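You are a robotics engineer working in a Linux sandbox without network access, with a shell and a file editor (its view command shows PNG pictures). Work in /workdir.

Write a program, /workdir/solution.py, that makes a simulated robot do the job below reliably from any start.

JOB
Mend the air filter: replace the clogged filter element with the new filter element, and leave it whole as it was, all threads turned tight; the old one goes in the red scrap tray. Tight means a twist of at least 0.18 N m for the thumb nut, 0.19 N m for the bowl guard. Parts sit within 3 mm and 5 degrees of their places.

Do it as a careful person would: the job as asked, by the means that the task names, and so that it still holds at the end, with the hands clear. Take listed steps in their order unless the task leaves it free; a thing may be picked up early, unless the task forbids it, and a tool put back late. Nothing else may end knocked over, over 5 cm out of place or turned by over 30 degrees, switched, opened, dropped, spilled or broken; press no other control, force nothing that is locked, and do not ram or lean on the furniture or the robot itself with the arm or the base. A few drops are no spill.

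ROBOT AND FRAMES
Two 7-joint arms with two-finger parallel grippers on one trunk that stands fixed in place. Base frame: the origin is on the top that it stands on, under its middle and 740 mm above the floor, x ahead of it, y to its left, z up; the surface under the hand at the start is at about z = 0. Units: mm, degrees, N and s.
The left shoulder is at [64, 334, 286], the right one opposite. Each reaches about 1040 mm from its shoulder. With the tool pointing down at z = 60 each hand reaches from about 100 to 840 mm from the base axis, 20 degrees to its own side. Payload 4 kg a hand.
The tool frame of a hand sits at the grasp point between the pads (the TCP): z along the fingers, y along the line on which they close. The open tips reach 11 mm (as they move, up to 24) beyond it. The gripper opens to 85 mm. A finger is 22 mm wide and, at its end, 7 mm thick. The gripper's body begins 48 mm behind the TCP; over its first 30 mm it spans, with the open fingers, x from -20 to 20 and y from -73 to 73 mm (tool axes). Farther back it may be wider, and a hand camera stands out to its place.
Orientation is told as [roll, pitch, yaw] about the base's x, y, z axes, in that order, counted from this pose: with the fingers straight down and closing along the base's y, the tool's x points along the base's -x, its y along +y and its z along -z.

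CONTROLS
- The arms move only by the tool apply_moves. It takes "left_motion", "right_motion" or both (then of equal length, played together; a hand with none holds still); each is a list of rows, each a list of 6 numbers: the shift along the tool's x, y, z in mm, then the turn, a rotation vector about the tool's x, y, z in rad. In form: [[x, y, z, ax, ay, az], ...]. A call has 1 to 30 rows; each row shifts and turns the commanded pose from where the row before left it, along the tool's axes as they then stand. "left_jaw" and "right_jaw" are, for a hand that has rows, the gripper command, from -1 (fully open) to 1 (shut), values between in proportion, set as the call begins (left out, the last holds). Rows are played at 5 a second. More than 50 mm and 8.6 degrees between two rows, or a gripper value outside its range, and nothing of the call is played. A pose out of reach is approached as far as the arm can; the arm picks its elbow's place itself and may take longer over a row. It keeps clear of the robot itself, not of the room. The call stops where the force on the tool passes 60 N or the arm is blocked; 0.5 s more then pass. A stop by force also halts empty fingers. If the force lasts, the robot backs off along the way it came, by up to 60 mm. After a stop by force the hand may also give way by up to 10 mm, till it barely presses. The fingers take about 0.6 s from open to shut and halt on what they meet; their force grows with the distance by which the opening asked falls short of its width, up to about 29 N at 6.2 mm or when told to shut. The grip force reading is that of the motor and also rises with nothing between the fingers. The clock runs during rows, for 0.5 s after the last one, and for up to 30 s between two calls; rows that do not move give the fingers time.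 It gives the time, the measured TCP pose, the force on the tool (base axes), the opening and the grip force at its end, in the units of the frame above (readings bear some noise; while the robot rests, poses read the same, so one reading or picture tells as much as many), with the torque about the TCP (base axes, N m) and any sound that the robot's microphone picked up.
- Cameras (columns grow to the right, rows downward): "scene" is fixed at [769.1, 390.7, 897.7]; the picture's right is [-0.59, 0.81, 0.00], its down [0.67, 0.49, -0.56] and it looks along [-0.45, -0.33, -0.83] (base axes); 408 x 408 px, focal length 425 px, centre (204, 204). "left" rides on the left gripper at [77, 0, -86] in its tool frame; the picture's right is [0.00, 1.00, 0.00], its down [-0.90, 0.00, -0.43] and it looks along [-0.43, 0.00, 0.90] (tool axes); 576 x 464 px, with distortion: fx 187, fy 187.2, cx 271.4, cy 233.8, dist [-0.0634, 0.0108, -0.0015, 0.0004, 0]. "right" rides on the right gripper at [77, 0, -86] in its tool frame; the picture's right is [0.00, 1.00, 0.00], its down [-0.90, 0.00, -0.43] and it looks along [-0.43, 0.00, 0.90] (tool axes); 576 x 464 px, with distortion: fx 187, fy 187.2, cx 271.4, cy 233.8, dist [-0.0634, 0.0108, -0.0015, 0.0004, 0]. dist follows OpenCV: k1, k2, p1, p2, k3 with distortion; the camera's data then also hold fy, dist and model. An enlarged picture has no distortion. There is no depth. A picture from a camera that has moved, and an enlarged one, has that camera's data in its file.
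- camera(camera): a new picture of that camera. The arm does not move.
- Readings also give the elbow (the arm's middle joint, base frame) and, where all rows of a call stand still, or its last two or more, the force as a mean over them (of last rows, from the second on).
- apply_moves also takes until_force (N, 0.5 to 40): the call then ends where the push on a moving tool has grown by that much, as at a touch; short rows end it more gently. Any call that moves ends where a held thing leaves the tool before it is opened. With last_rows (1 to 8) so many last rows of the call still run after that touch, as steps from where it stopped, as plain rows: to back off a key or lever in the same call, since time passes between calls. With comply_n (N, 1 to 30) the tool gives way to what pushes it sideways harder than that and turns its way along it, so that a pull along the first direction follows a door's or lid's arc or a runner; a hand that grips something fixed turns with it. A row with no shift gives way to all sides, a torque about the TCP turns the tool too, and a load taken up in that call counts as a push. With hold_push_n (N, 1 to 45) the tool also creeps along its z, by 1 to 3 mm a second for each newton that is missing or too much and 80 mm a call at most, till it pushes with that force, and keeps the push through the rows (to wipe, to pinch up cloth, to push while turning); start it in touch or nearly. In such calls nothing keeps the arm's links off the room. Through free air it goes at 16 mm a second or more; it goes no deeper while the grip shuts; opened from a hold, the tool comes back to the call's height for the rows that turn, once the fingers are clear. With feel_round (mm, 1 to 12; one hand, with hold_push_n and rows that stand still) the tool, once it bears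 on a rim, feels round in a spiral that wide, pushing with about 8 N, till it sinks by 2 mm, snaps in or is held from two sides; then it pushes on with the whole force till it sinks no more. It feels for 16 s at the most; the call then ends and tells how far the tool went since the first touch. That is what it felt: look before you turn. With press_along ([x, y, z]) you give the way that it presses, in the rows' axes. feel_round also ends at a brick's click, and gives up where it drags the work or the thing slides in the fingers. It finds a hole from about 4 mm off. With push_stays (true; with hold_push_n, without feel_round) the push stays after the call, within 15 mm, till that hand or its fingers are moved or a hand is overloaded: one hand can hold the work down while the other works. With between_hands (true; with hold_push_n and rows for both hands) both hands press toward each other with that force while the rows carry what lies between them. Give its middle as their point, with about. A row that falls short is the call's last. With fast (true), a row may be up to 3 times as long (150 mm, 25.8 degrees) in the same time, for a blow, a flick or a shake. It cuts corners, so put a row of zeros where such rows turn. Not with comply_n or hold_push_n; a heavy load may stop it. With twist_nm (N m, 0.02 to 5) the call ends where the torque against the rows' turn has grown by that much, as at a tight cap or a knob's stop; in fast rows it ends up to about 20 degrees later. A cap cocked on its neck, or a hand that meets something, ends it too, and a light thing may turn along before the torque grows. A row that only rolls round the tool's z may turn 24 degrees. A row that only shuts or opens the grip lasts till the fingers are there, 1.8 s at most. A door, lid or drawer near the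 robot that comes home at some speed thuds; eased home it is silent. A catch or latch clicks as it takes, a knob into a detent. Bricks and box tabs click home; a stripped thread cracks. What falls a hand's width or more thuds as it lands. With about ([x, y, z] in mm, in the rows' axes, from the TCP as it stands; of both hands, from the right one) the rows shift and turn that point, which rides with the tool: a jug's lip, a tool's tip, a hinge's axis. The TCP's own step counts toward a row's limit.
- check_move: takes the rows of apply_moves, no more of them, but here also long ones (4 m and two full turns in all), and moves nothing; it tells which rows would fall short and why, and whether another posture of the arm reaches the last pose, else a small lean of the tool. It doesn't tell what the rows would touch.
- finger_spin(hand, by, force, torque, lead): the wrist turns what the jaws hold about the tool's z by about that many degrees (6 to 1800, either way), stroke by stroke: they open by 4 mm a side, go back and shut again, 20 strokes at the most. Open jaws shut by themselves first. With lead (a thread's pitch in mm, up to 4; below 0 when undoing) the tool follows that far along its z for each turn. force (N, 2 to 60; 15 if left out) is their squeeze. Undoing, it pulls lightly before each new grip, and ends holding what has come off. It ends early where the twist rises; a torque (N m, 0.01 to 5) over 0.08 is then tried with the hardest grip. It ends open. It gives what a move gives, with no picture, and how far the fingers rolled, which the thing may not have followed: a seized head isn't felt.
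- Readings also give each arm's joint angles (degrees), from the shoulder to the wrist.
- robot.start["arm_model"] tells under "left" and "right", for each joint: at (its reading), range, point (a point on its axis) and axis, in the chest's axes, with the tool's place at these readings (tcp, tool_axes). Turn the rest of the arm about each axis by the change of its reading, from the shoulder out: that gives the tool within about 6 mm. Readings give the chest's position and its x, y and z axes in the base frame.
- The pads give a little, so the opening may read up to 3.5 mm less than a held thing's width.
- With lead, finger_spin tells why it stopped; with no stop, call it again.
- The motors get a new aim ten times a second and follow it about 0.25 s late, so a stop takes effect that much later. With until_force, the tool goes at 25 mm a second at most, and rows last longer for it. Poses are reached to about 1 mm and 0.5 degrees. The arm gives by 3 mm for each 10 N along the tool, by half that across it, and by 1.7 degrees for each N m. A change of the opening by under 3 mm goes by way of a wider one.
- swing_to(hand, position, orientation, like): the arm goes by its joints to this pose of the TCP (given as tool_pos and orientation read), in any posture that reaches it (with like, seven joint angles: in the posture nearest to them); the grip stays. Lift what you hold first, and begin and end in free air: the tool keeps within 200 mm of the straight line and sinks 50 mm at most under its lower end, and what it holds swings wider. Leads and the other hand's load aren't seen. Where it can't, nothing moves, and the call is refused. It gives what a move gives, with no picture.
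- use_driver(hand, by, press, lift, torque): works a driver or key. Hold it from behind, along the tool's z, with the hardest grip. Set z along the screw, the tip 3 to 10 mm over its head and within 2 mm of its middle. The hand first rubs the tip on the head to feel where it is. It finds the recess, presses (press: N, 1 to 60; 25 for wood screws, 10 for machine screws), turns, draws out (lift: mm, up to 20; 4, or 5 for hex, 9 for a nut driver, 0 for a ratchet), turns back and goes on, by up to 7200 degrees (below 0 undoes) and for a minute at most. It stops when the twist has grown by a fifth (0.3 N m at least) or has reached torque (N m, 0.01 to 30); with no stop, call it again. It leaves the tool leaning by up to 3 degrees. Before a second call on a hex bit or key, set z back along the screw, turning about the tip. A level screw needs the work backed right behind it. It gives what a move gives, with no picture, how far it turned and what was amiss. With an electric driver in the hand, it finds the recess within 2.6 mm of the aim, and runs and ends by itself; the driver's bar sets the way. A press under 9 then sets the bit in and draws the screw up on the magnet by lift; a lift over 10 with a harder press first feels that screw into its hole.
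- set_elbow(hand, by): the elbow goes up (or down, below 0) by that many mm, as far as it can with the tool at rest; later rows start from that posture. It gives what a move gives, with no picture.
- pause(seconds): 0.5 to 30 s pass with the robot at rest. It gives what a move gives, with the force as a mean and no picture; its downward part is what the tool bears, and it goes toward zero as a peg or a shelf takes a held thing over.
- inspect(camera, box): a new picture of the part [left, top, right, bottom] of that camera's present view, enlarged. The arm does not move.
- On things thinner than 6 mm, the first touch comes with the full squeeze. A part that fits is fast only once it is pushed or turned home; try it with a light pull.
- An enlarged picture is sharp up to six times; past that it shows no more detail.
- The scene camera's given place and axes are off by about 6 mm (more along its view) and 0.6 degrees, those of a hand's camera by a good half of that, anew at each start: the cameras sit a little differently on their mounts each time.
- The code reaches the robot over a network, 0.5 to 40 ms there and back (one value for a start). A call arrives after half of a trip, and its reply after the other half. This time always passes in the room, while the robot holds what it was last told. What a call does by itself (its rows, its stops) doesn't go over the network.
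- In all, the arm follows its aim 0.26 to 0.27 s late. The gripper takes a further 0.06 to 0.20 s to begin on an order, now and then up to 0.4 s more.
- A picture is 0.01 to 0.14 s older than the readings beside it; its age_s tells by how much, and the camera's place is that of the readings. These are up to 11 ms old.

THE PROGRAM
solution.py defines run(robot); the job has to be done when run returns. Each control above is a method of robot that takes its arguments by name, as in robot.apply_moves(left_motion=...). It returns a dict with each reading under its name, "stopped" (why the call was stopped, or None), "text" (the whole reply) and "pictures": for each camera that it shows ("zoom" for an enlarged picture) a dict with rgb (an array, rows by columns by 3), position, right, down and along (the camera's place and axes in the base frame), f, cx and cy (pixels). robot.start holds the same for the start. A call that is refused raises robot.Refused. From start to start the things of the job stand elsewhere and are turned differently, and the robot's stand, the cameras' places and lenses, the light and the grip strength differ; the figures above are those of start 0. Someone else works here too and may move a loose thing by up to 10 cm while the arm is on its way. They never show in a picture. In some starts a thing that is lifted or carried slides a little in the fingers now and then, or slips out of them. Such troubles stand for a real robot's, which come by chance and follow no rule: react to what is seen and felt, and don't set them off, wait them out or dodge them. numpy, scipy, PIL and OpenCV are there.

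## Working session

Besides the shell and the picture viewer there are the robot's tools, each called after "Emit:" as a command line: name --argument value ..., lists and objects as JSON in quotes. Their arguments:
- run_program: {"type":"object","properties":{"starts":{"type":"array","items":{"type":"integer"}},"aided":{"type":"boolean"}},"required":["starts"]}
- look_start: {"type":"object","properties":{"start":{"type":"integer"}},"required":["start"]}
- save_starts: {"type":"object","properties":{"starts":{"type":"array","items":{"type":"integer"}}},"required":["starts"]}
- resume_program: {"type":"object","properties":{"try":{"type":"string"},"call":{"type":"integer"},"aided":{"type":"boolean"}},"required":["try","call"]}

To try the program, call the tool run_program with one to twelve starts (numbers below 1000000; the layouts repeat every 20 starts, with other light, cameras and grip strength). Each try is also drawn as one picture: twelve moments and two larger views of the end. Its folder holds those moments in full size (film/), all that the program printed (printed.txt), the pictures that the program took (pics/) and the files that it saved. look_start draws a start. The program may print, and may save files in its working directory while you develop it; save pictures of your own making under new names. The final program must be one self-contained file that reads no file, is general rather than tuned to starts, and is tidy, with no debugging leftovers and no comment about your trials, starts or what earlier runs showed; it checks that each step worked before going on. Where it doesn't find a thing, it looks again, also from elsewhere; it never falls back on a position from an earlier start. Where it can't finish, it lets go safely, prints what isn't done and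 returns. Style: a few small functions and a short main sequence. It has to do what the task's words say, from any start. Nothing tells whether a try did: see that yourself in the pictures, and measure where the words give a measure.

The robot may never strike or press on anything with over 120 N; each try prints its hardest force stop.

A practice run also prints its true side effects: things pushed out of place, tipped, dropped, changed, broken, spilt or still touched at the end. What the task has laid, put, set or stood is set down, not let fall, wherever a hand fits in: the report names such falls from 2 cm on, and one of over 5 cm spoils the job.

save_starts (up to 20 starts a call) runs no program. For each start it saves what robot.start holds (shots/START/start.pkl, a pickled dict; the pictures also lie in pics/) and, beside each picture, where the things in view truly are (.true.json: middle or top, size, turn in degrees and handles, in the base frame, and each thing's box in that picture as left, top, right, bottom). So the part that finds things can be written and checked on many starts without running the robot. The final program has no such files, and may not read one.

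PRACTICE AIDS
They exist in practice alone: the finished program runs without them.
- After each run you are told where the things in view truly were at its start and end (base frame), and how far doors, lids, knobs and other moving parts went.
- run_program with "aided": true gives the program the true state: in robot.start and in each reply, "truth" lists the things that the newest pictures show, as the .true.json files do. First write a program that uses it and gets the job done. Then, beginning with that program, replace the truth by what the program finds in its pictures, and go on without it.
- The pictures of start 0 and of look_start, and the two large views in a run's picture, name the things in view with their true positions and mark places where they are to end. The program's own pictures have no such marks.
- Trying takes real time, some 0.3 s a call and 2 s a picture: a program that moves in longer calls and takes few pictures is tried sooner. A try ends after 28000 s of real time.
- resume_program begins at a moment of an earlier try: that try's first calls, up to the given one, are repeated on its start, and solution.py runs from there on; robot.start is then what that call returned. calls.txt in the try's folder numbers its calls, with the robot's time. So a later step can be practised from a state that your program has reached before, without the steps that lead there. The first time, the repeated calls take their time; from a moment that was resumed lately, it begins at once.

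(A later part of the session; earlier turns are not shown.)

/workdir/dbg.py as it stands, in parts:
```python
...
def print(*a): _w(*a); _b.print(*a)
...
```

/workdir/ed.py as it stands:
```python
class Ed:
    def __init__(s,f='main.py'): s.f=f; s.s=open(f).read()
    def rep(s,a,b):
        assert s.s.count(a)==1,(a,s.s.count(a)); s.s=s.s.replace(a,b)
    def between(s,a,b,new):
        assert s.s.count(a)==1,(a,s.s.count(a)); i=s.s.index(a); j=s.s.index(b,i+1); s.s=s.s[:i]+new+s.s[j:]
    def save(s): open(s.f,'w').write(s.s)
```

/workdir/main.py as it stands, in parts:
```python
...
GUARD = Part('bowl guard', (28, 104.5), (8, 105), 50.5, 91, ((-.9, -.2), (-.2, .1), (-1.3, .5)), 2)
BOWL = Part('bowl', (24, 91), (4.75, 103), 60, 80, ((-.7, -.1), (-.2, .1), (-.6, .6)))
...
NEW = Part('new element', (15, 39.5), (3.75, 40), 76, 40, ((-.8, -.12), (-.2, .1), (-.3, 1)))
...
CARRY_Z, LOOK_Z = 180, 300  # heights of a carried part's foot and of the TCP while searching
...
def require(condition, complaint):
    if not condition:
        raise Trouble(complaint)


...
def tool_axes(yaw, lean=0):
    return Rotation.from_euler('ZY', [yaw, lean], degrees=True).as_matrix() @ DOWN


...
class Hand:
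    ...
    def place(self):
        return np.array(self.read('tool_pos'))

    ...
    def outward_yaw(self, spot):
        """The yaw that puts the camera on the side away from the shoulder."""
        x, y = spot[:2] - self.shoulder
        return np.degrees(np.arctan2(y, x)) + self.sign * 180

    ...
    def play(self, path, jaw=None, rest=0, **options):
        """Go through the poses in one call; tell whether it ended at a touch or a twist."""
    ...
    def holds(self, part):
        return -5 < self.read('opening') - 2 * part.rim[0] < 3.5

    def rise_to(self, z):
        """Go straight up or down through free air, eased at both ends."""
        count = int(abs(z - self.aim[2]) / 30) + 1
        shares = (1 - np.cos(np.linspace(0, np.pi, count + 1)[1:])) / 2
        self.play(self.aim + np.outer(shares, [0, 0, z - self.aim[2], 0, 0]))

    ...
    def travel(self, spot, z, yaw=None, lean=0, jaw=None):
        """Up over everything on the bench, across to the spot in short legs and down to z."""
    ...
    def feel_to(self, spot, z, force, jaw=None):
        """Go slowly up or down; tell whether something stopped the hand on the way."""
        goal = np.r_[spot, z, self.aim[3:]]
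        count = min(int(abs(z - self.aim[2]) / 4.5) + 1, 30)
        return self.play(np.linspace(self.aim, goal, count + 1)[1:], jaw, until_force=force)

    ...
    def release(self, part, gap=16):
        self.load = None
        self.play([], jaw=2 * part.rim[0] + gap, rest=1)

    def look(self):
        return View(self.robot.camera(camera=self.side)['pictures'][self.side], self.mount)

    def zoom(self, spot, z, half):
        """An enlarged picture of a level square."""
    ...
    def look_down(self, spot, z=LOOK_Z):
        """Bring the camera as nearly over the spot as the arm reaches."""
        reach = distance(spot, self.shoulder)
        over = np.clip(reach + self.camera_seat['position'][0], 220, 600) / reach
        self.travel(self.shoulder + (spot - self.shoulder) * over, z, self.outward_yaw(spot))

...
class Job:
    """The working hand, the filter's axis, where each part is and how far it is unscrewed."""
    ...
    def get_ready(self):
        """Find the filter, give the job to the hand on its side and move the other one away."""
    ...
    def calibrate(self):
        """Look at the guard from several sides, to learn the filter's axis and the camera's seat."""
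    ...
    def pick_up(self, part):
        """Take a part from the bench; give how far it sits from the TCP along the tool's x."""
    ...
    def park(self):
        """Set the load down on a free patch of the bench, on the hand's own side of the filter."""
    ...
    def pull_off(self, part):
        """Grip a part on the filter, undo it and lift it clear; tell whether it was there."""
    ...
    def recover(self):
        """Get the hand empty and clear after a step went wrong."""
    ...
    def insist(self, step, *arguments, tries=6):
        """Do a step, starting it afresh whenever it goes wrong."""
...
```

```bash
cd /workdir; for s in 41 53 43 44; do echo == $s; grep -B6 -A6 -E "^Trouble" runs/022_start$s/log.txt | grep -v '^--' | sed -E 's/ el [0-9.]+//; s/ j7 \S+//' | cut -c1-210; done
```

```text
== 41
125 267.1 take_off/pull_off/feel_to 8 [408.9, 84.6, 209.2] e [-0.6, -0.6, 2.2] [0.0, -0.1, -165.0] F [-0.3, -0.6, -1.0] M 0.0 gf 32.6 op 27.3  
126 268.3 set_elbow take_off/park/travel/swing [409.1, 84.8, 208.9] [0.0, -0.1, -165.0] [55.0, 22.8, 28.0, 99.3, -12.1, 61.0, -38.0] op 27.3 
127 272.7 swing_to take_off/park/travel/swing [409.2, 185.6, 206.8] [-0.1, 0.1, -89.8] [23.4, 16.1, 1.4, 107.5, -0.4, 56.5, -112.0] op 27.3 
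128 camera take_off/park/look real 683
129 274.6 swing_to take_off/park/set_down/travel/swing [520.1, 160.0, 206.9] [-0.1, 0.1, -107.2] [24.6, 29.4, 7.0, 86.2, -3.7, 64.7, -89.7] op 27.3 
130 276.8 swing_to take_off/park/set_down/travel/swing [629.5, 134.7, 206.3] [-0.2, -0.1, -124.1] [31.6, 46.3, 29.5, 58.6, -21.1, 79.9, -62.2] op 0.2 
Trouble: the thumb nut slipped out of the fingers.
131 277.5 recover/rise_to 1 [629.4, 134.9, 206.7] e [-0.1, -0.3, -0.3] [-0.1, -0.1, -124.1] F [-0.21, 0.31, -0.27] M 0.0 gf 26.6 op 0.2 the held thing left the tool; the commanded pose is now the measured one 
Stopped, as stopped in row 1 (left hand): the held thing left the tool; the commanded pose is now the measured one. Not done: take off the thumb nut, take off the baffle disc, take off the clogged element, fit 
== 53
42 96.4 unscrew/stroke/regrip/release 1 [460.0, 85.9, 147.0] e [1.0, 1.6, 0.2] [0.1, -0.1, -93.3] F [-0.07, 0.17, -0.12] M 0.01 gf 0.0 op 70.7  
43 100.3 unscrew/stroke/regrip/roll 11 [459.6, 84.1, 147.1] e [0.6, -0.2, 0.3] [-0.3, 0.0, 32.8] F [-0.4, -0.2, 0.0] M -0.01 gf 0.0 op 70.7  
44 102.0 unscrew/stroke/regrip/grasp 1 [459.0, 84.2, 147.0] e [-0.0, -0.1, 0.2] [-0.1, 0.1, 32.9] F [-0.11, 0.26, 0.19] M -0.01 gf 36.3 op 56.1  
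45 104.7 pull_off/unscrew/stroke/roll 8 [459.1, 84.2, 148.2] e [0.1, -0.1, 0.7] [0.0, 0.3, -156.1] F [0.6, 3.2, -0.1] M 0.02 gf 36.6 op 56.1  
46 105.9 pull_off/unscrew/is_fast/feel_to 3 [459.8, 84.1, 159.9] e [0.8, -0.2, 0.4] [0.2, 0.1, -156.3] F [0.1, 0.6, -1.1] M 0.02 gf 36.4 op 56.1  
47 108.7 take_off/pull_off/feel_to 25 [458.6, 83.7, 205.7] e [-1.1, -0.5, -65.3] [0.1, 0.0, -156.3] F [-0.1, 0.1, 0.3] M -0.02 gf 29.7 op 0.0 the held thing left the tool; the commanded pose is now the measured
Trouble: the bowl guard slipped out of the fingers.
48 109.5 recover/rise_to 1 [458.7, 83.8, 205.9] e [0.1, 0.1, 0.2] [0.1, 0.0, -156.3] F [0.2, 0.2, -1.3] M -0.04 gf 30.1 op 0.0  
49 111.4 set_elbow take_off/pull_off/travel/swing [458.4, 83.6, 205.3] [0.1, 0.1, -156.3] [50.9, 28.3, 29.2, 91.8, -14.9, 63.7, -41.7] op 0.0 
50 120.6 swing_to take_off/pull_off/travel/swing [459.7, 84.6, 205.3] [0.2, -0.1, 23.0] [32.6, 26.9, 1.7, 90.7, -0.6, 62.4, 126.1] op 0.0 
51 122.0 take_off/pull_off/travel/feel_to 4 [460.5, 82.0, 186.7] e [0.8, -2.2, -0.8] [0.1, -0.2, 22.6] F [-0.1, -0.6, -0.4] M -0.05 gf 0.0 op 75.9  
52 124.3 take_off/pull_off/feel_to 9 [460.2, 84.0, 149.1] e [0.5, -0.2, 0.6] [0.2, -0.1, 22.6] F [0.0, -0.1, 0.7] M -0.02 gf 0.0 op 75.9  
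53 125.1 take_off/pull_off/settle 1 [460.0, 84.0, 147.2] e [0.6, -0.3, -0.2] [0.2, -0.1, 22.6] F [0.1, -1.1, -0.4] M -0.02 gf 0.0 op 75.9  
== 43
320 634.7 put_on/pick_up/settle 1 [341.3, -234.9, 91.1] e [-0.2, -0.3, 0.4] [0.1, 0.1, 131.9] F [-0.8, -0.2, 0.8] M -0.02 gf 0.0 op 82.3  
321 635.4 put_on/pick_up/settle 1 [340.4, -234.5, 91.2] e [-0.6, 0.2, 0.5] [0.1, 0.1, 131.9] F [-0.2, 0.6, 0.0] M -0.05 gf 0.1 op 82.3  
322 637.1 put_on/pick_up/grasp 1 [340.1, -235.1, 91.2] e [-0.9, -0.4, 0.5] [0.1, 0.1, 131.9] F [-0.08, 0.34, 0.05] M 0.0 gf 38.1 op 55.4  
323 inspect put_on/lower_on/load_offset/zoom real 1377
   > sight ['bowl guard'] [0.72, [0.64, -0.19]]
324 639.8 put_on/lower_on/travel/rise_to 7 [338.8, -234.6, 270.6] e [-2.2, 0.1, -0.4] [-0.1, 0.0, 132.0] F [0.3, -0.5, -0.7] M 0.01 gf 26.9 op 0.1 the held thing left the tool; the commanded pose is now the mea
Trouble: the bowl guard slipped out of the fingers.
325 640.5 recover/rise_to 1 [338.7, -234.7, 270.4] e [-0.1, -0.1, -0.2] [0.0, -0.1, 132.0] F [-1.1, 0.1, 0.1] M 0.0 gf 27.1 op 0.1  
326 644.8 swing_to pick_up/find/look_down/travel/swing [271.5, -259.0, 299.9] [0.0, 0.1, -160.1] [10.0, -10.7, -6.6, 117.2, -1.2, 73.4, 3.7] op 0.1 
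327 inspect put_on/pick_up/find/zoom real 1390
   > pick_out ['bowl guard'] [0.88, [332.68, -236.57]]
328 647.4 swing_to put_on/pick_up/travel/swing [332.3, -236.7, 204.4] [-0.1, -0.3, -156.6] [11.3, 5.7, -8.0, 121.7, 0.9, 53.0, 3.7] op 0.1 
329 650.6 put_on/pick_up/travel/feel_to 13 [332.3, -236.4, 149.9] e [-0.4, 0.2, -0.1] [0.2, 0.0, -156.7] F [-0.2, 0.6, -0.7] M 0.0 gf 0.1 op 81.9  
== 44
127 289.3 set_elbow take_off/park/travel/swing [390.0, -85.2, 208.9] [0.0, -0.2, -84.2] [16.6, 22.4, -27.3, 100.8, 11.8, 59.7, 47.7] op 27.0 
128 297.9 swing_to take_off/park/travel/swing [390.3, -185.2, 207.4] [0.1, -0.1, 90.1] [33.8, 13.9, 12.8, 110.7, -3.8, 55.8, -109.1] op 27.0 
129 camera take_off/park/look real 802
130 299.7 swing_to take_off/park/set_down/travel/swing [504.7, -209.9, 206.9] [-0.1, -0.1, 102.6] [20.2, 25.7, 7.7, 92.6, -3.9, 61.9, -88.7] op 27.0 
131 302.0 swing_to take_off/park/set_down/travel/swing [620.0, -235.1, 206.3] [0.2, -0.1, 115.0] [22.6, 40.9, 25.9, 68.3, -17.3, 74.7, -62.6] op 27.0 
132 307.1 park/set_down/travel/feel_to 30 [619.6, -234.7, 98.5] e [-0.4, 0.5, 46.5] [0.2, -0.1, 115.0] F [0.0, -0.9, -0.7] M 0.01 gf 30.5 op 0.0 the held thing left the tool; the commanded pose is now the measu
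Trouble: the thumb nut slipped out of the fingers.
133 308.5 recover/rise_to 4 [620.5, -235.2, 205.7] e [0.9, -0.5, 0.7] [0.1, 0.0, 115.0] F [0.1, -0.2, -0.6] M 0.01 gf 30.4 op 0.0  
134 312.8 swing_to pick_up/find/look_down/travel/swing [544.3, -248.0, 299.8] [0.0, 0.0, -169.9] [21.5, 25.9, 19.6, 75.2, -8.6, 80.3, 7.8] op 0.0 
135 inspect take_off/pick_up/find/zoom real 838
   > pick_out ['thumb nut'] [0.83, [622.51, -239.86]]
136 316.7 swing_to take_off/pick_up/travel/swing [622.6, -240.0, 204.7] [0.1, 0.0, 136.0] [21.7, 41.0, 25.1, 68.2, -16.7, 74.2, -41.6] op 0.0 
137 323.4 take_off/pick_up/travel/feel_to 30 [621.6, -238.9, 58.3] e [-0.9, 1.0, -0.7] [0.1, 0.1, 136.0] F [0.2, -0.2, -0.5] M 0.01 gf 0.1 op 51.4  
197 inspect put_on/lower_on/load_offset/zoom real 1099
   > sight ['new element'] [0.52, [0.05, -0.18]]
198 442.0 put_on/lower_on/travel/rise_to 7 [230.7, -125.9, 220.9] e [0.3, -1.6, 0.9] [-0.1, -0.1, -110.5] F [-0.1, -0.6, 0.0] M 0.01 gf 37.9 op 29.3  
199 443.7 swing_to put_on/lower_on/travel/swing [390.1, -85.2, 220.0] [-0.1, 0.1, -110.6] [33.1, 19.2, -4.4, 100.2, 1.5, 60.6, 31.5] op 28.8 
200 inspect put_on/lower_on/load_offset/zoom real 1108
   > sight ['new element'] [0.71, [2.28, -0.12]]
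Trouble: the new element slid in the fingers.
201 444.6 recover/feel_to 1 [390.0, -85.2, 219.8] e [-0.1, -0.3, -0.2] [-0.1, 0.1, -110.6] F [-0.13, 0.45, -0.09] M 0.01 gf 38.1 op 28.8  
202 452.5 swing_to recover/park/travel/swing [390.0, -185.4, 219.9] [0.0, 0.2, 90.1] [34.7, 12.8, 13.4, 109.5, -3.3, 58.1, -109.8] op 28.8 
203 camera recover/park/look real 1123
204 464.3 swing_to recover/park/set_down/travel/swing [230.4, -94.7, 219.9] [0.1, 0.2, -14.0] [33.6, 5.0, -21.4, 119.4, 2.0, 56.0, 109.9] op 28.8 
205 471.2 park/set_down/travel/feel_to 30 [230.5, -94.6, 63.7] e [0.5, 0.6, -1.3] [0.1, 0.2, -14.0] F [0.9, 0.4, -0.3] M -0.01 gf 37.8 op 28.8  
206 473.5 recover/park/set_down/feel_to 9 [230.2, -95.1, 34.6] e [0.2, 0.1, 6.6] [0.0, 0.2, -14.0] F [-0.1, 1.4, 1.1] M -0.01 gf 37.9 op 28.8 the force on the tool changed by as much as was asked; the commanded
```

```bash
cd /workdir && cat > /tmp/e3.py <<'EOF'
import sys; sys.path.insert(0,'/workdir')
from ed import Ed
e=Ed()
e.rep("for words in ('limit', 'blocked', 'left the tool'))","for words in ('limit', 'blocked'))")
e.rep("if not self.holds(self.load):\n                name","if 'left the tool' in stop or not self.holds(self.load):\n                name")
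e.between("    def insist(","def run(robot)",'''    def insist(self, step, *arguments, tries=6):
        """Do a step, starting it afresh whenever it goes wrong."""
        for left in reversed(range(tries)):
            try:
                return step(*arguments)
            except self.troubles as trouble:
                print(f'Trouble: {trouble}.')
                with suppress(*self.troubles):
                    self.recover()
                require(left, str(trouble))


''')
e.rep("        self.robot = robot\n        self.hand =","        self.robot, self.troubles = robot, (Trouble, robot.Refused)\n        self.hand =")
e.rep("except Trouble as trouble:\n                print(f'Could not park","except self.troubles as trouble:\n                print(f'Could not park")
e.rep("from collections import Counter, namedtuple\n","from collections import Counter, namedtuple\nfrom contextlib import suppress\n")
e.rep("except (Trouble, robot.Refused) as trouble:\n        print(f'Stopped","except job.troubles as trouble:\n        print(f'Stopped")
e.save()
EOF
python /tmp/e3.py; cat > lay.py <<'EOF'


def lay(job, spot, turn):
    hand, part = job.hand, job.hand.load
    yaw = hand.outward_yaw(spot) + turn
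    hand.travel(spot, part.grip * .5 + part.rim[0] * .87 + 25, yaw, 60)
    hand.feel_to(spot, 15, 2)
    hand.release(part, gap=24)
    hand.rise_to(260)
    job.places[part] = spot + part.grip * .4 * tool_axes(yaw, 60)[:2, 2]

def run(robot):
    rng = np.random.default_rng(int(abs(robot.start['left_tool_pos'][0]) * 10 + robot.start['left_ft_force'][0] * 100 + 1000))
    job = Job(robot)
    job.get_ready(); job.calibrate()
    hand = job.hand
    def spot(r, b): return hand.shoulder + r * np.array([np.cos(np.radians(b)), hand.sign * np.sin(np.radians(b))])
    job.pull_off(GUARD); lay(job, spot(560, -4), rng.uniform(-60, 60))
    job.pull_off(BOWL); lay(job, spot(450, -12), rng.uniform(-50, 50))
    job.pick_up(NEW); lay(job, spot(560, -20), rng.uniform(-50, 50))
    import pickle
    out = []
    for part in (GUARD, BOWL, NEW):
        hand.look_down(job.places[part])
        out.append((part.name, job.places[part], hand.zoom(job.places[part], 0, 185).picture, hand.mount, job.bench, job.axis))
    pickle.dump(out, open('views.pkl', 'wb'))
EOF
cat main.py lay.py dbg.py > solution.py
```

```text
(no output)
```

Emit:
run_program --starts '[25,27,30,31,55,20]'

```text
start 25: the program ran to its end; ended at 231 s after 90 calls; force stops 0; side effects: none; picture: runs/023_start25/film.png
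truly, at the start (base frame, mm): swirl ring middle [390.0, -85.0, 71.0], turned 0.0 degrees; new filter element middle [272.0, -11.0, 20.0], turned -74.0 degrees; clear filter bowl middle [390.0, -85.0, 112.0], turned 0.0 degrees; bowl guard middle [390.0, -85.0, 103.0], turned 0.0 degrees; clogged filter element middle [390.0, -85.0, 96.0], turned 0.0 degrees; scrap top [625.0, -85.0, 4.0], turned 0.0 degrees; air filter leaflet middle [506.0, 203.0, 133.0], turned 10.0 degrees; red scrap tray middle [625.0, -85.0, 18.0], turned 0.0 degrees
truly, at the end (base frame, mm): swirl ring middle [390.0, -85.0, 71.0], turned 0.0 degrees; new filter element middle [597.0, -129.0, 19.0], turned -80.0 degrees; baffle disc middle [390.0, -85.0, 122.0], turned 0.0 degrees; clear filter bowl middle [530.0, -216.0, 24.0], turned -38.0 degrees; thumb nut middle [390.0, -85.0, 135.0], turned 0.0 degrees; bowl guard middle [661.0, -281.0, 28.0], turned -61.0 degrees; clogged filter element middle [390.0, -85.0, 96.0], turned 0.0 degrees; scrap top [625.0, -89.0, 4.0], turned 0.0 degrees; red scrap tray middle [625.0, -89.0, 18.0], turned 0.0 degrees; air filter leaflet middle [506.0, 203.0, 133.0], turned 10.0 degrees

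start 27: the program crashed; ended at 159 s after 66 calls; force stops 0; side effects: af bowl is still touched; picture: runs/023_start27/film.png
truly, at the start (base frame, mm): swirl ring middle [410.0, 85.0, 71.0], turned 180.0 degrees; new filter element middle [502.0, -1.0, 20.0], turned -58.0 degrees; clear filter bowl middle [410.0, 85.0, 112.0], turned 180.0 degrees; bowl guard middle [410.0, 85.0, 103.0], turned 180.0 degrees; clogged filter element middle [410.0, 85.0, 96.0], turned 180.0 degrees; scrap top [175.0, 85.0, 4.0], turned 180.0 degrees; air filter leaflet middle [427.0, -215.0, 133.0], turned 171.0 degrees; red scrap tray middle [175.0, 85.0, 18.0], turned 180.0 degrees
truly, at the end (base frame, mm): swirl ring middle [410.0, 85.0, 71.0], turned 180.0 degrees; new filter element middle [502.0, -1.0, 20.0], turned -58.0 degrees; baffle disc middle [410.0, 85.0, 122.0], turned 180.0 degrees; clear filter bowl middle [411.0, 85.0, 231.0], turned 180.0 degrees; thumb nut middle [410.0, 85.0, 135.0], turned 180.0 degrees; bowl guard middle [659.0, 288.0, 28.0], turned 76.0 degrees; clogged filter element middle [410.0, 85.0, 96.0], turned 180.0 degrees; scrap top [175.0, 85.0, 4.0], turned 180.0 degrees; air filter leaflet middle [427.0, -215.0, 133.0], turned 171.0 degrees; red scrap tray middle [175.0, 85.0, 18.0], turned 180.0 degrees
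Traceback (most recent call last):
  File "solution.py", line 766, in run
    def run(robot): _run(_Proxy(robot))
                    ~~~~^^^^^^^^^^^^^^^
  File "solution.py", line 724, in run
    job.pull_off(BOWL); lay(job, spot(450, -12), rng.uniform(-50, 50))
                        ~~~^^^^^^^^^^^^^^^^^^^^^^^^^^^^^^^^^^^^^^^^^^^
  File "solution.py", line 711, in lay
    hand.travel(spot, part.grip * .5 + part.rim[0] * .87 + 25, yaw, 60)
    ~~~~~~~~~~~^^^^^^^^^^^^^^^^^^^^^^^^^^^^^^^^^^^^^^^^^^^^^^^^^^^^^^^^
  File "solution.py", line 325, in travel
    self.swing(pose)
    ~~~~~~~~~~^^^^^^
  File "solution.py", line 309, in swing
    self.reply = self.robot.swing_to(
                 ~~~~~~~~~~~~~~~~~~~^
  File "solution.py", line 747, in call
    r = getattr(s._r, name)(**kw)
Refused: it found no way there; nothing moved

start 30: the program crashed; ended at 110 s after 47 calls; force stops 0; side effects: af guard is still touched; picture: runs/023_start30/film.png
truly, at the start (base frame, mm): swirl ring middle [390.0, -85.0, 71.0], turned 0.0 degrees; new filter element middle [247.0, -148.0, 20.0], turned -114.0 degrees; clear filter bowl middle [390.0, -85.0, 112.0], turned 0.0 degrees; bowl guard middle [390.0, -85.0, 103.0], turned 0.0 degrees; clogged filter element middle [390.0, -85.0, 96.0], turned 0.0 degrees; scrap top [625.0, -85.0, 4.0], turned 0.0 degrees; air filter leaflet middle [473.0, 140.0, 133.0], turned 8.0 degrees
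truly, at the end (base frame, mm): swirl ring middle [390.0, -85.0, 71.0], turned 0.0 degrees; new filter element middle [247.0, -148.0, 20.0], turned -114.0 degrees; baffle disc middle [390.0, -85.0, 122.0], turned 0.0 degrees; clear filter bowl middle [391.0, -85.0, 112.0], turned -1.0 degrees; thumb nut middle [390.0, -85.0, 135.0], turned 0.0 degrees; bowl guard middle [517.0, -176.0, 237.0], turned -45.0 degrees; clogged filter element middle [390.0, -85.0, 96.0], turned 0.0 degrees; scrap top [625.0, -85.0, 4.0], turned 0.0 degrees; red scrap tray middle [625.0, -85.0, 18.0], turned 0.0 degrees; air filter leaflet middle [473.0, 140.0, 133.0], turned 8.0 degrees
Traceback (most recent call last):
  File "solution.py", line 766, in run
    def run(robot): _run(_Proxy(robot))
                    ~~~~^^^^^^^^^^^^^^^
  File "solution.py", line 723, in run
    job.pull_off(GUARD); lay(job, spot(560, -4), rng.uniform(-60, 60))
                         ~~~^^^^^^^^^^^^^^^^^^^^^^^^^^^^^^^^^^^^^^^^^^
  File "solution.py", line 711, in lay
    hand.travel(spot, part.grip * .5 + part.rim[0] * .87 + 25, yaw, 60)
    ~~~~~~~~~~~^^^^^^^^^^^^^^^^^^^^^^^^^^^^^^^^^^^^^^^^^^^^^^^^^^^^^^^^
  File "solution.py", line 325, in travel
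    self.swing(pose)
    ~~~~~~~~~~^^^^^^
  File "solution.py", line 309, in swing
    self.reply = self.robot.swing_to(
                 ~~~~~~~~~~~~~~~~~~~^
  File "solution.py", line 747, in call
    r = getattr(s._r, name)(**kw)
Refused: it found no way there; nothing moved

start 31: the program crashed; ended at 153 s after 60 calls; force stops 0; side effects: af bowl is still touched; picture: runs/023_start31/film.png
truly, at the start (base frame, mm): new filter element middle [248.0, -207.0, 20.0], turned -176.0 degrees; clear filter bowl middle [390.0, -85.0, 112.0], turned 0.0 degrees; bowl guard middle [390.0, -85.0, 103.0], turned 0.0 degrees; clogged filter element middle [390.0, -85.0, 96.0], turned 0.0 degrees; scrap top [625.0, -85.0, 4.0], turned 0.0 degrees; air filter leaflet middle [462.0, 174.0, 133.0], turned 12.0 degrees
truly, at the end (base frame, mm): swirl ring middle [390.0, -85.0, 71.0], turned 0.0 degrees; new filter element middle [248.0, -207.0, 20.0], turned -176.0 degrees; baffle disc middle [390.0, -85.0, 122.0], turned 0.0 degrees; clear filter bowl middle [530.0, -240.0, 240.0], turned -61.0 degrees; thumb nut middle [390.0, -85.0, 135.0], turned 0.0 degrees; bowl guard middle [657.0, -270.0, 28.0], turned -48.0 degrees; clogged filter element middle [390.0, -85.0, 96.0], turned 0.0 degrees; scrap top [625.0, -85.0, 4.0], turned 0.0 degrees; red scrap tray middle [625.0, -85.0, 18.0], turned 0.0 degrees; air filter leaflet middle [462.0, 174.0, 133.0], turned 12.0 degrees
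Traceback (most recent call last):
  File "solution.py", line 766, in run
    def run(robot): _run(_Proxy(robot))
                    ~~~~^^^^^^^^^^^^^^^
  File "solution.py", line 724, in run
    job.pull_off(BOWL); lay(job, spot(450, -12), rng.uniform(-50, 50))
                        ~~~^^^^^^^^^^^^^^^^^^^^^^^^^^^^^^^^^^^^^^^^^^^
  File "solution.py", line 711, in lay
    hand.travel(spot, part.grip * .5 + part.rim[0] * .87 + 25, yaw, 60)
    ~~~~~~~~~~~^^^^^^^^^^^^^^^^^^^^^^^^^^^^^^^^^^^^^^^^^^^^^^^^^^^^^^^^
  File "solution.py", line 327, in travel
    require(not self.feel_to(spot, z, 6, jaw), 'something is in the way')
                ~~~~~~~~~~~~^^^^^^^^^^^^^^^^^
  File "solution.py", line 341, in feel_to
    return self.play(np.linspace(self.aim, goal, count + 1)[1:], jaw, until_force=force)
           ~~~~~~~~~^^^^^^^^^^^^^^^^^^^^^^^^^^^^^^^^^^^^^^^^^^^^^^^^^^^^^^^^^^^^^^^^^^^^
  File "solution.py", line 270, in play
    return self.take_stock(yaw - self.sign * (self.wrist - wrist), options)
           ~~~~~~~~~~~~~~~^^^^^^^^^^^^^^^^^^^^^^^^^^^^^^^^^^^^^^^^^^^^^^^^^
  File "solution.py", line 291, in take_stock
    require(not failed, stop or 'a pose is out of reach')
    ~~~~~~~^^^^^^^^^^^^^^^^^^^^^^^^^^^^^^^^^^^^^^^^^^^^^^
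  File "solution.py", line 46, in require
    raise Trouble(complaint)
<run_path>.Trouble: a pose is out of reach

start 55: the program ran to its end; ended at 247 s after 92 calls; force stops 0; side effects: none; picture: runs/023_start55/film.png
truly, at the start (base frame, mm): swirl ring middle [410.0, 85.0, 71.0], turned 180.0 degrees; new filter element middle [368.0, 230.0, 20.0], turned 76.0 degrees; clear filter bowl middle [410.0, 85.0, 112.0], turned 180.0 degrees; bowl guard middle [410.0, 85.0, 103.0], turned 180.0 degrees; clogged filter element middle [410.0, 85.0, 96.0], turned 180.0 degrees; scrap top [175.0, 85.0, 4.0], turned 180.0 degrees; air filter leaflet middle [339.0, -220.0, 133.0], turned 178.0 degrees
truly, at the end (base frame, mm): swirl ring middle [410.0, 85.0, 71.0], turned 180.0 degrees; new filter element middle [586.0, 142.0, 15.0], turned -119.0 degrees; baffle disc middle [410.0, 85.0, 122.0], turned 180.0 degrees; clear filter bowl middle [534.0, 222.0, 24.0], turned -136.0 degrees; thumb nut middle [410.0, 85.0, 135.0], turned 180.0 degrees; bowl guard middle [642.0, 270.0, 28.0], turned 53.0 degrees; clogged filter element middle [410.0, 85.0, 96.0], turned 180.0 degrees; scrap top [175.0, 85.0, 4.0], turned 180.0 degrees; air filter leaflet middle [339.0, -220.0, 133.0], turned 178.0 degrees

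start 20: the program crashed; ended at 158 s after 62 calls; force stops 0; side effects: af bowl is still touched; picture: runs/023_start20/film.png
truly, at the start (base frame, mm): swirl ring middle [360.0, 85.0, 71.0], turned 180.0 degrees; new filter element middle [592.0, 129.0, 20.0], turned -157.0 degrees; clear filter bowl middle [360.0, 85.0, 112.0], turned 180.0 degrees; bowl guard middle [360.0, 85.0, 103.0], turned 180.0 degrees; clogged filter element middle [360.0, 85.0, 96.0], turned 180.0 degrees; scrap top [125.0, 85.0, 4.0], turned 180.0 degrees; air filter leaflet middle [451.0, -183.0, 133.0], turned 173.0 degrees
truly, at the end (base frame, mm): swirl ring middle [360.0, 85.0, 71.0], turned 180.0 degrees; new filter element middle [592.0, 129.0, 20.0], turned -157.0 degrees; baffle disc middle [360.0, 85.0, 122.0], turned 180.0 degrees; clear filter bowl middle [531.0, 240.0, 240.0], turned 175.0 degrees; thumb nut middle [360.0, 85.0, 135.0], turned 180.0 degrees; bowl guard middle [667.0, 296.0, 28.0], turned 92.0 degrees; clogged filter element middle [360.0, 85.0, 96.0], turned 180.0 degrees; scrap top [125.0, 85.0, 4.0], turned 180.0 degrees; air filter leaflet middle [451.0, -183.0, 133.0], turned 173.0 degrees
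Traceback (most recent call last):
  File "solution.py", line 766, in run
    def run(robot): _run(_Proxy(robot))
                    ~~~~^^^^^^^^^^^^^^^
  File "solution.py", line 724, in run
    job.pull_off(BOWL); lay(job, spot(450, -12), rng.uniform(-50, 50))
                        ~~~^^^^^^^^^^^^^^^^^^^^^^^^^^^^^^^^^^^^^^^^^^^
  File "solution.py", line 711, in lay
    hand.travel(spot, part.grip * .5 + part.rim[0] * .87 + 25, yaw, 60)
    ~~~~~~~~~~~^^^^^^^^^^^^^^^^^^^^^^^^^^^^^^^^^^^^^^^^^^^^^^^^^^^^^^^^
  File "solution.py", line 327, in travel
    require(not self.feel_to(spot, z, 6, jaw), 'something is in the way')
                ~~~~~~~~~~~~^^^^^^^^^^^^^^^^^
  File "solution.py", line 341, in feel_to
    return self.play(np.linspace(self.aim, goal, count + 1)[1:], jaw, until_force=force)
           ~~~~~~~~~^^^^^^^^^^^^^^^^^^^^^^^^^^^^^^^^^^^^^^^^^^^^^^^^^^^^^^^^^^^^^^^^^^^^
  File "solution.py", line 270, in play
    return self.take_stock(yaw - self.sign * (self.wrist - wrist), options)
           ~~~~~~~~~~~~~~~^^^^^^^^^^^^^^^^^^^^^^^^^^^^^^^^^^^^^^^^^^^^^^^^^
  File "solution.py", line 291, in take_stock
    require(not failed, stop or 'a pose is out of reach')
    ~~~~~~~^^^^^^^^^^^^^^^^^^^^^^^^^^^^^^^^^^^^^^^^^^^^^^
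  File "solution.py", line 46, in require
    raise Trouble(complaint)
<run_path>.Trouble: a pose is out of reach
```

```bash
cd /workdir && python - <<'EOF'
import pickle
from PIL import Image
W=Image.new('RGB',(1500,820))
for r,s in enumerate((25,55)):
    for k,o in enumerate(pickle.load(open(f'runs/023_start{s}/views.pkl','rb'))):
        i=Image.fromarray(o[2]['rgb']); i.thumbnail((500,410)); W.paste(i,(k*500,r*410))
W.save('v/lying.png')
EOF
```

```text
(no output)
```

View /workdir/v/lying.png

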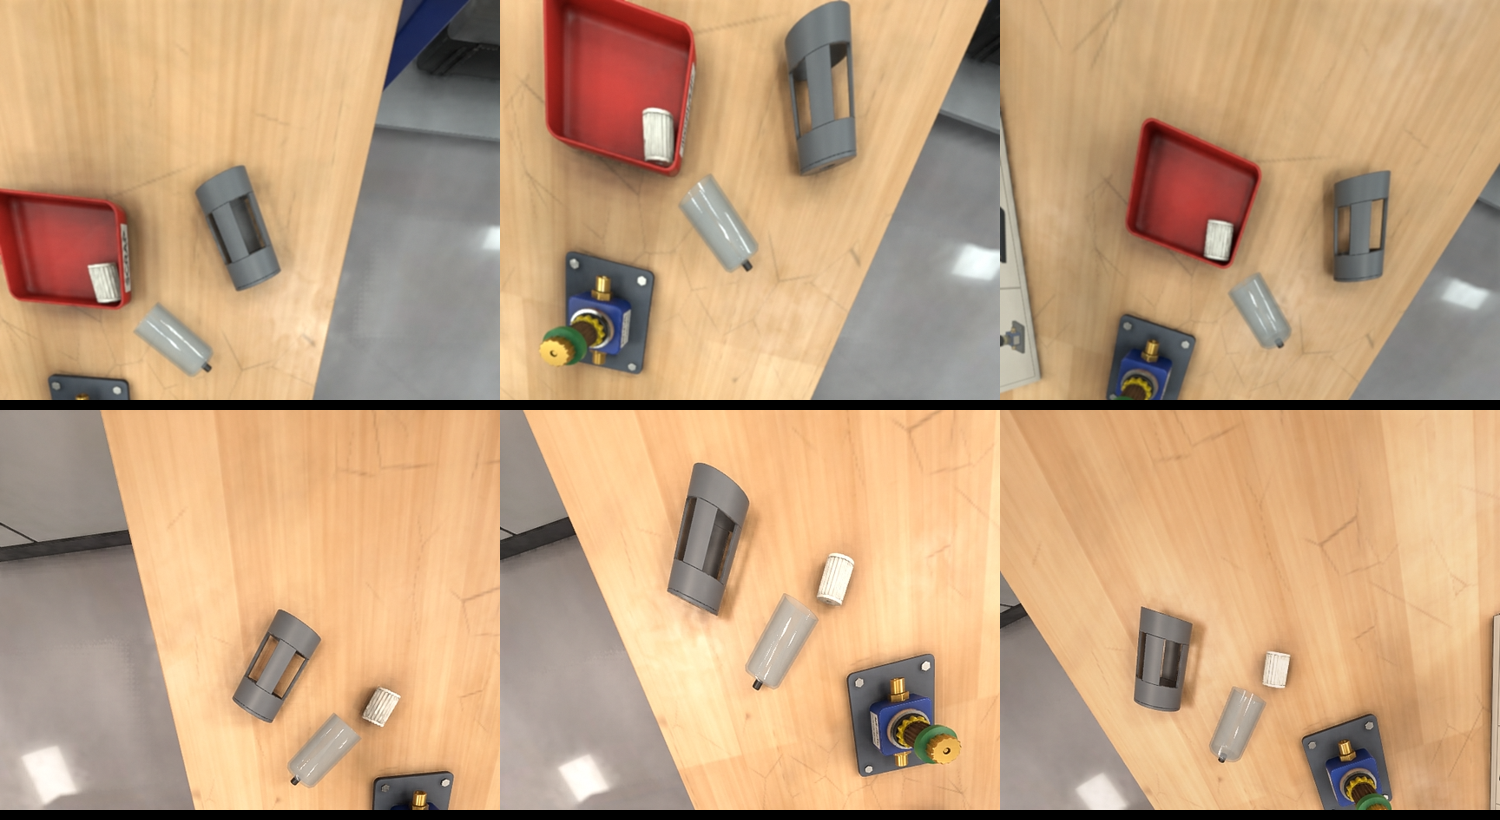

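```bash
cd /workdir && cat > carry.py <<'EOF'


def run(robot):
    job = Job(robot)
    job.get_ready(); job.calibrate()
    hand = job.hand
    pick = int(abs(robot.start['left_tool_pos'][2]) * 10) % 3
    try:
        if pick == 0:
            job.pick_up(NEW)
        else:
            job.pull_off(GUARD)
            if pick == 1:
                job.park(); job.pull_off(BOWL)
        part, t0 = hand.load, hand.reply['clock']
        while hand.reply['clock'] - t0 < 130:
            for spot in ((520, 310), (360, 320)):
                hand.travel(np.multiply(spot, (1, hand.sign)), CARRY_Z + part.grip, hand.outward_yaw(np.multiply(spot, (1, hand.sign))) + 40 * (spot[0] > 400))
        print('no slip', part.name)
    except Trouble as t:
        print(t, hand.reply['clock'], hand.place)
        with suppress(Trouble): hand.play([], rest=5)
        hand.look_down(hand.place[:2]); hand.look()
EOF
cat main.py carry.py dbg.py > solution.py
```

```text
(no output)
```

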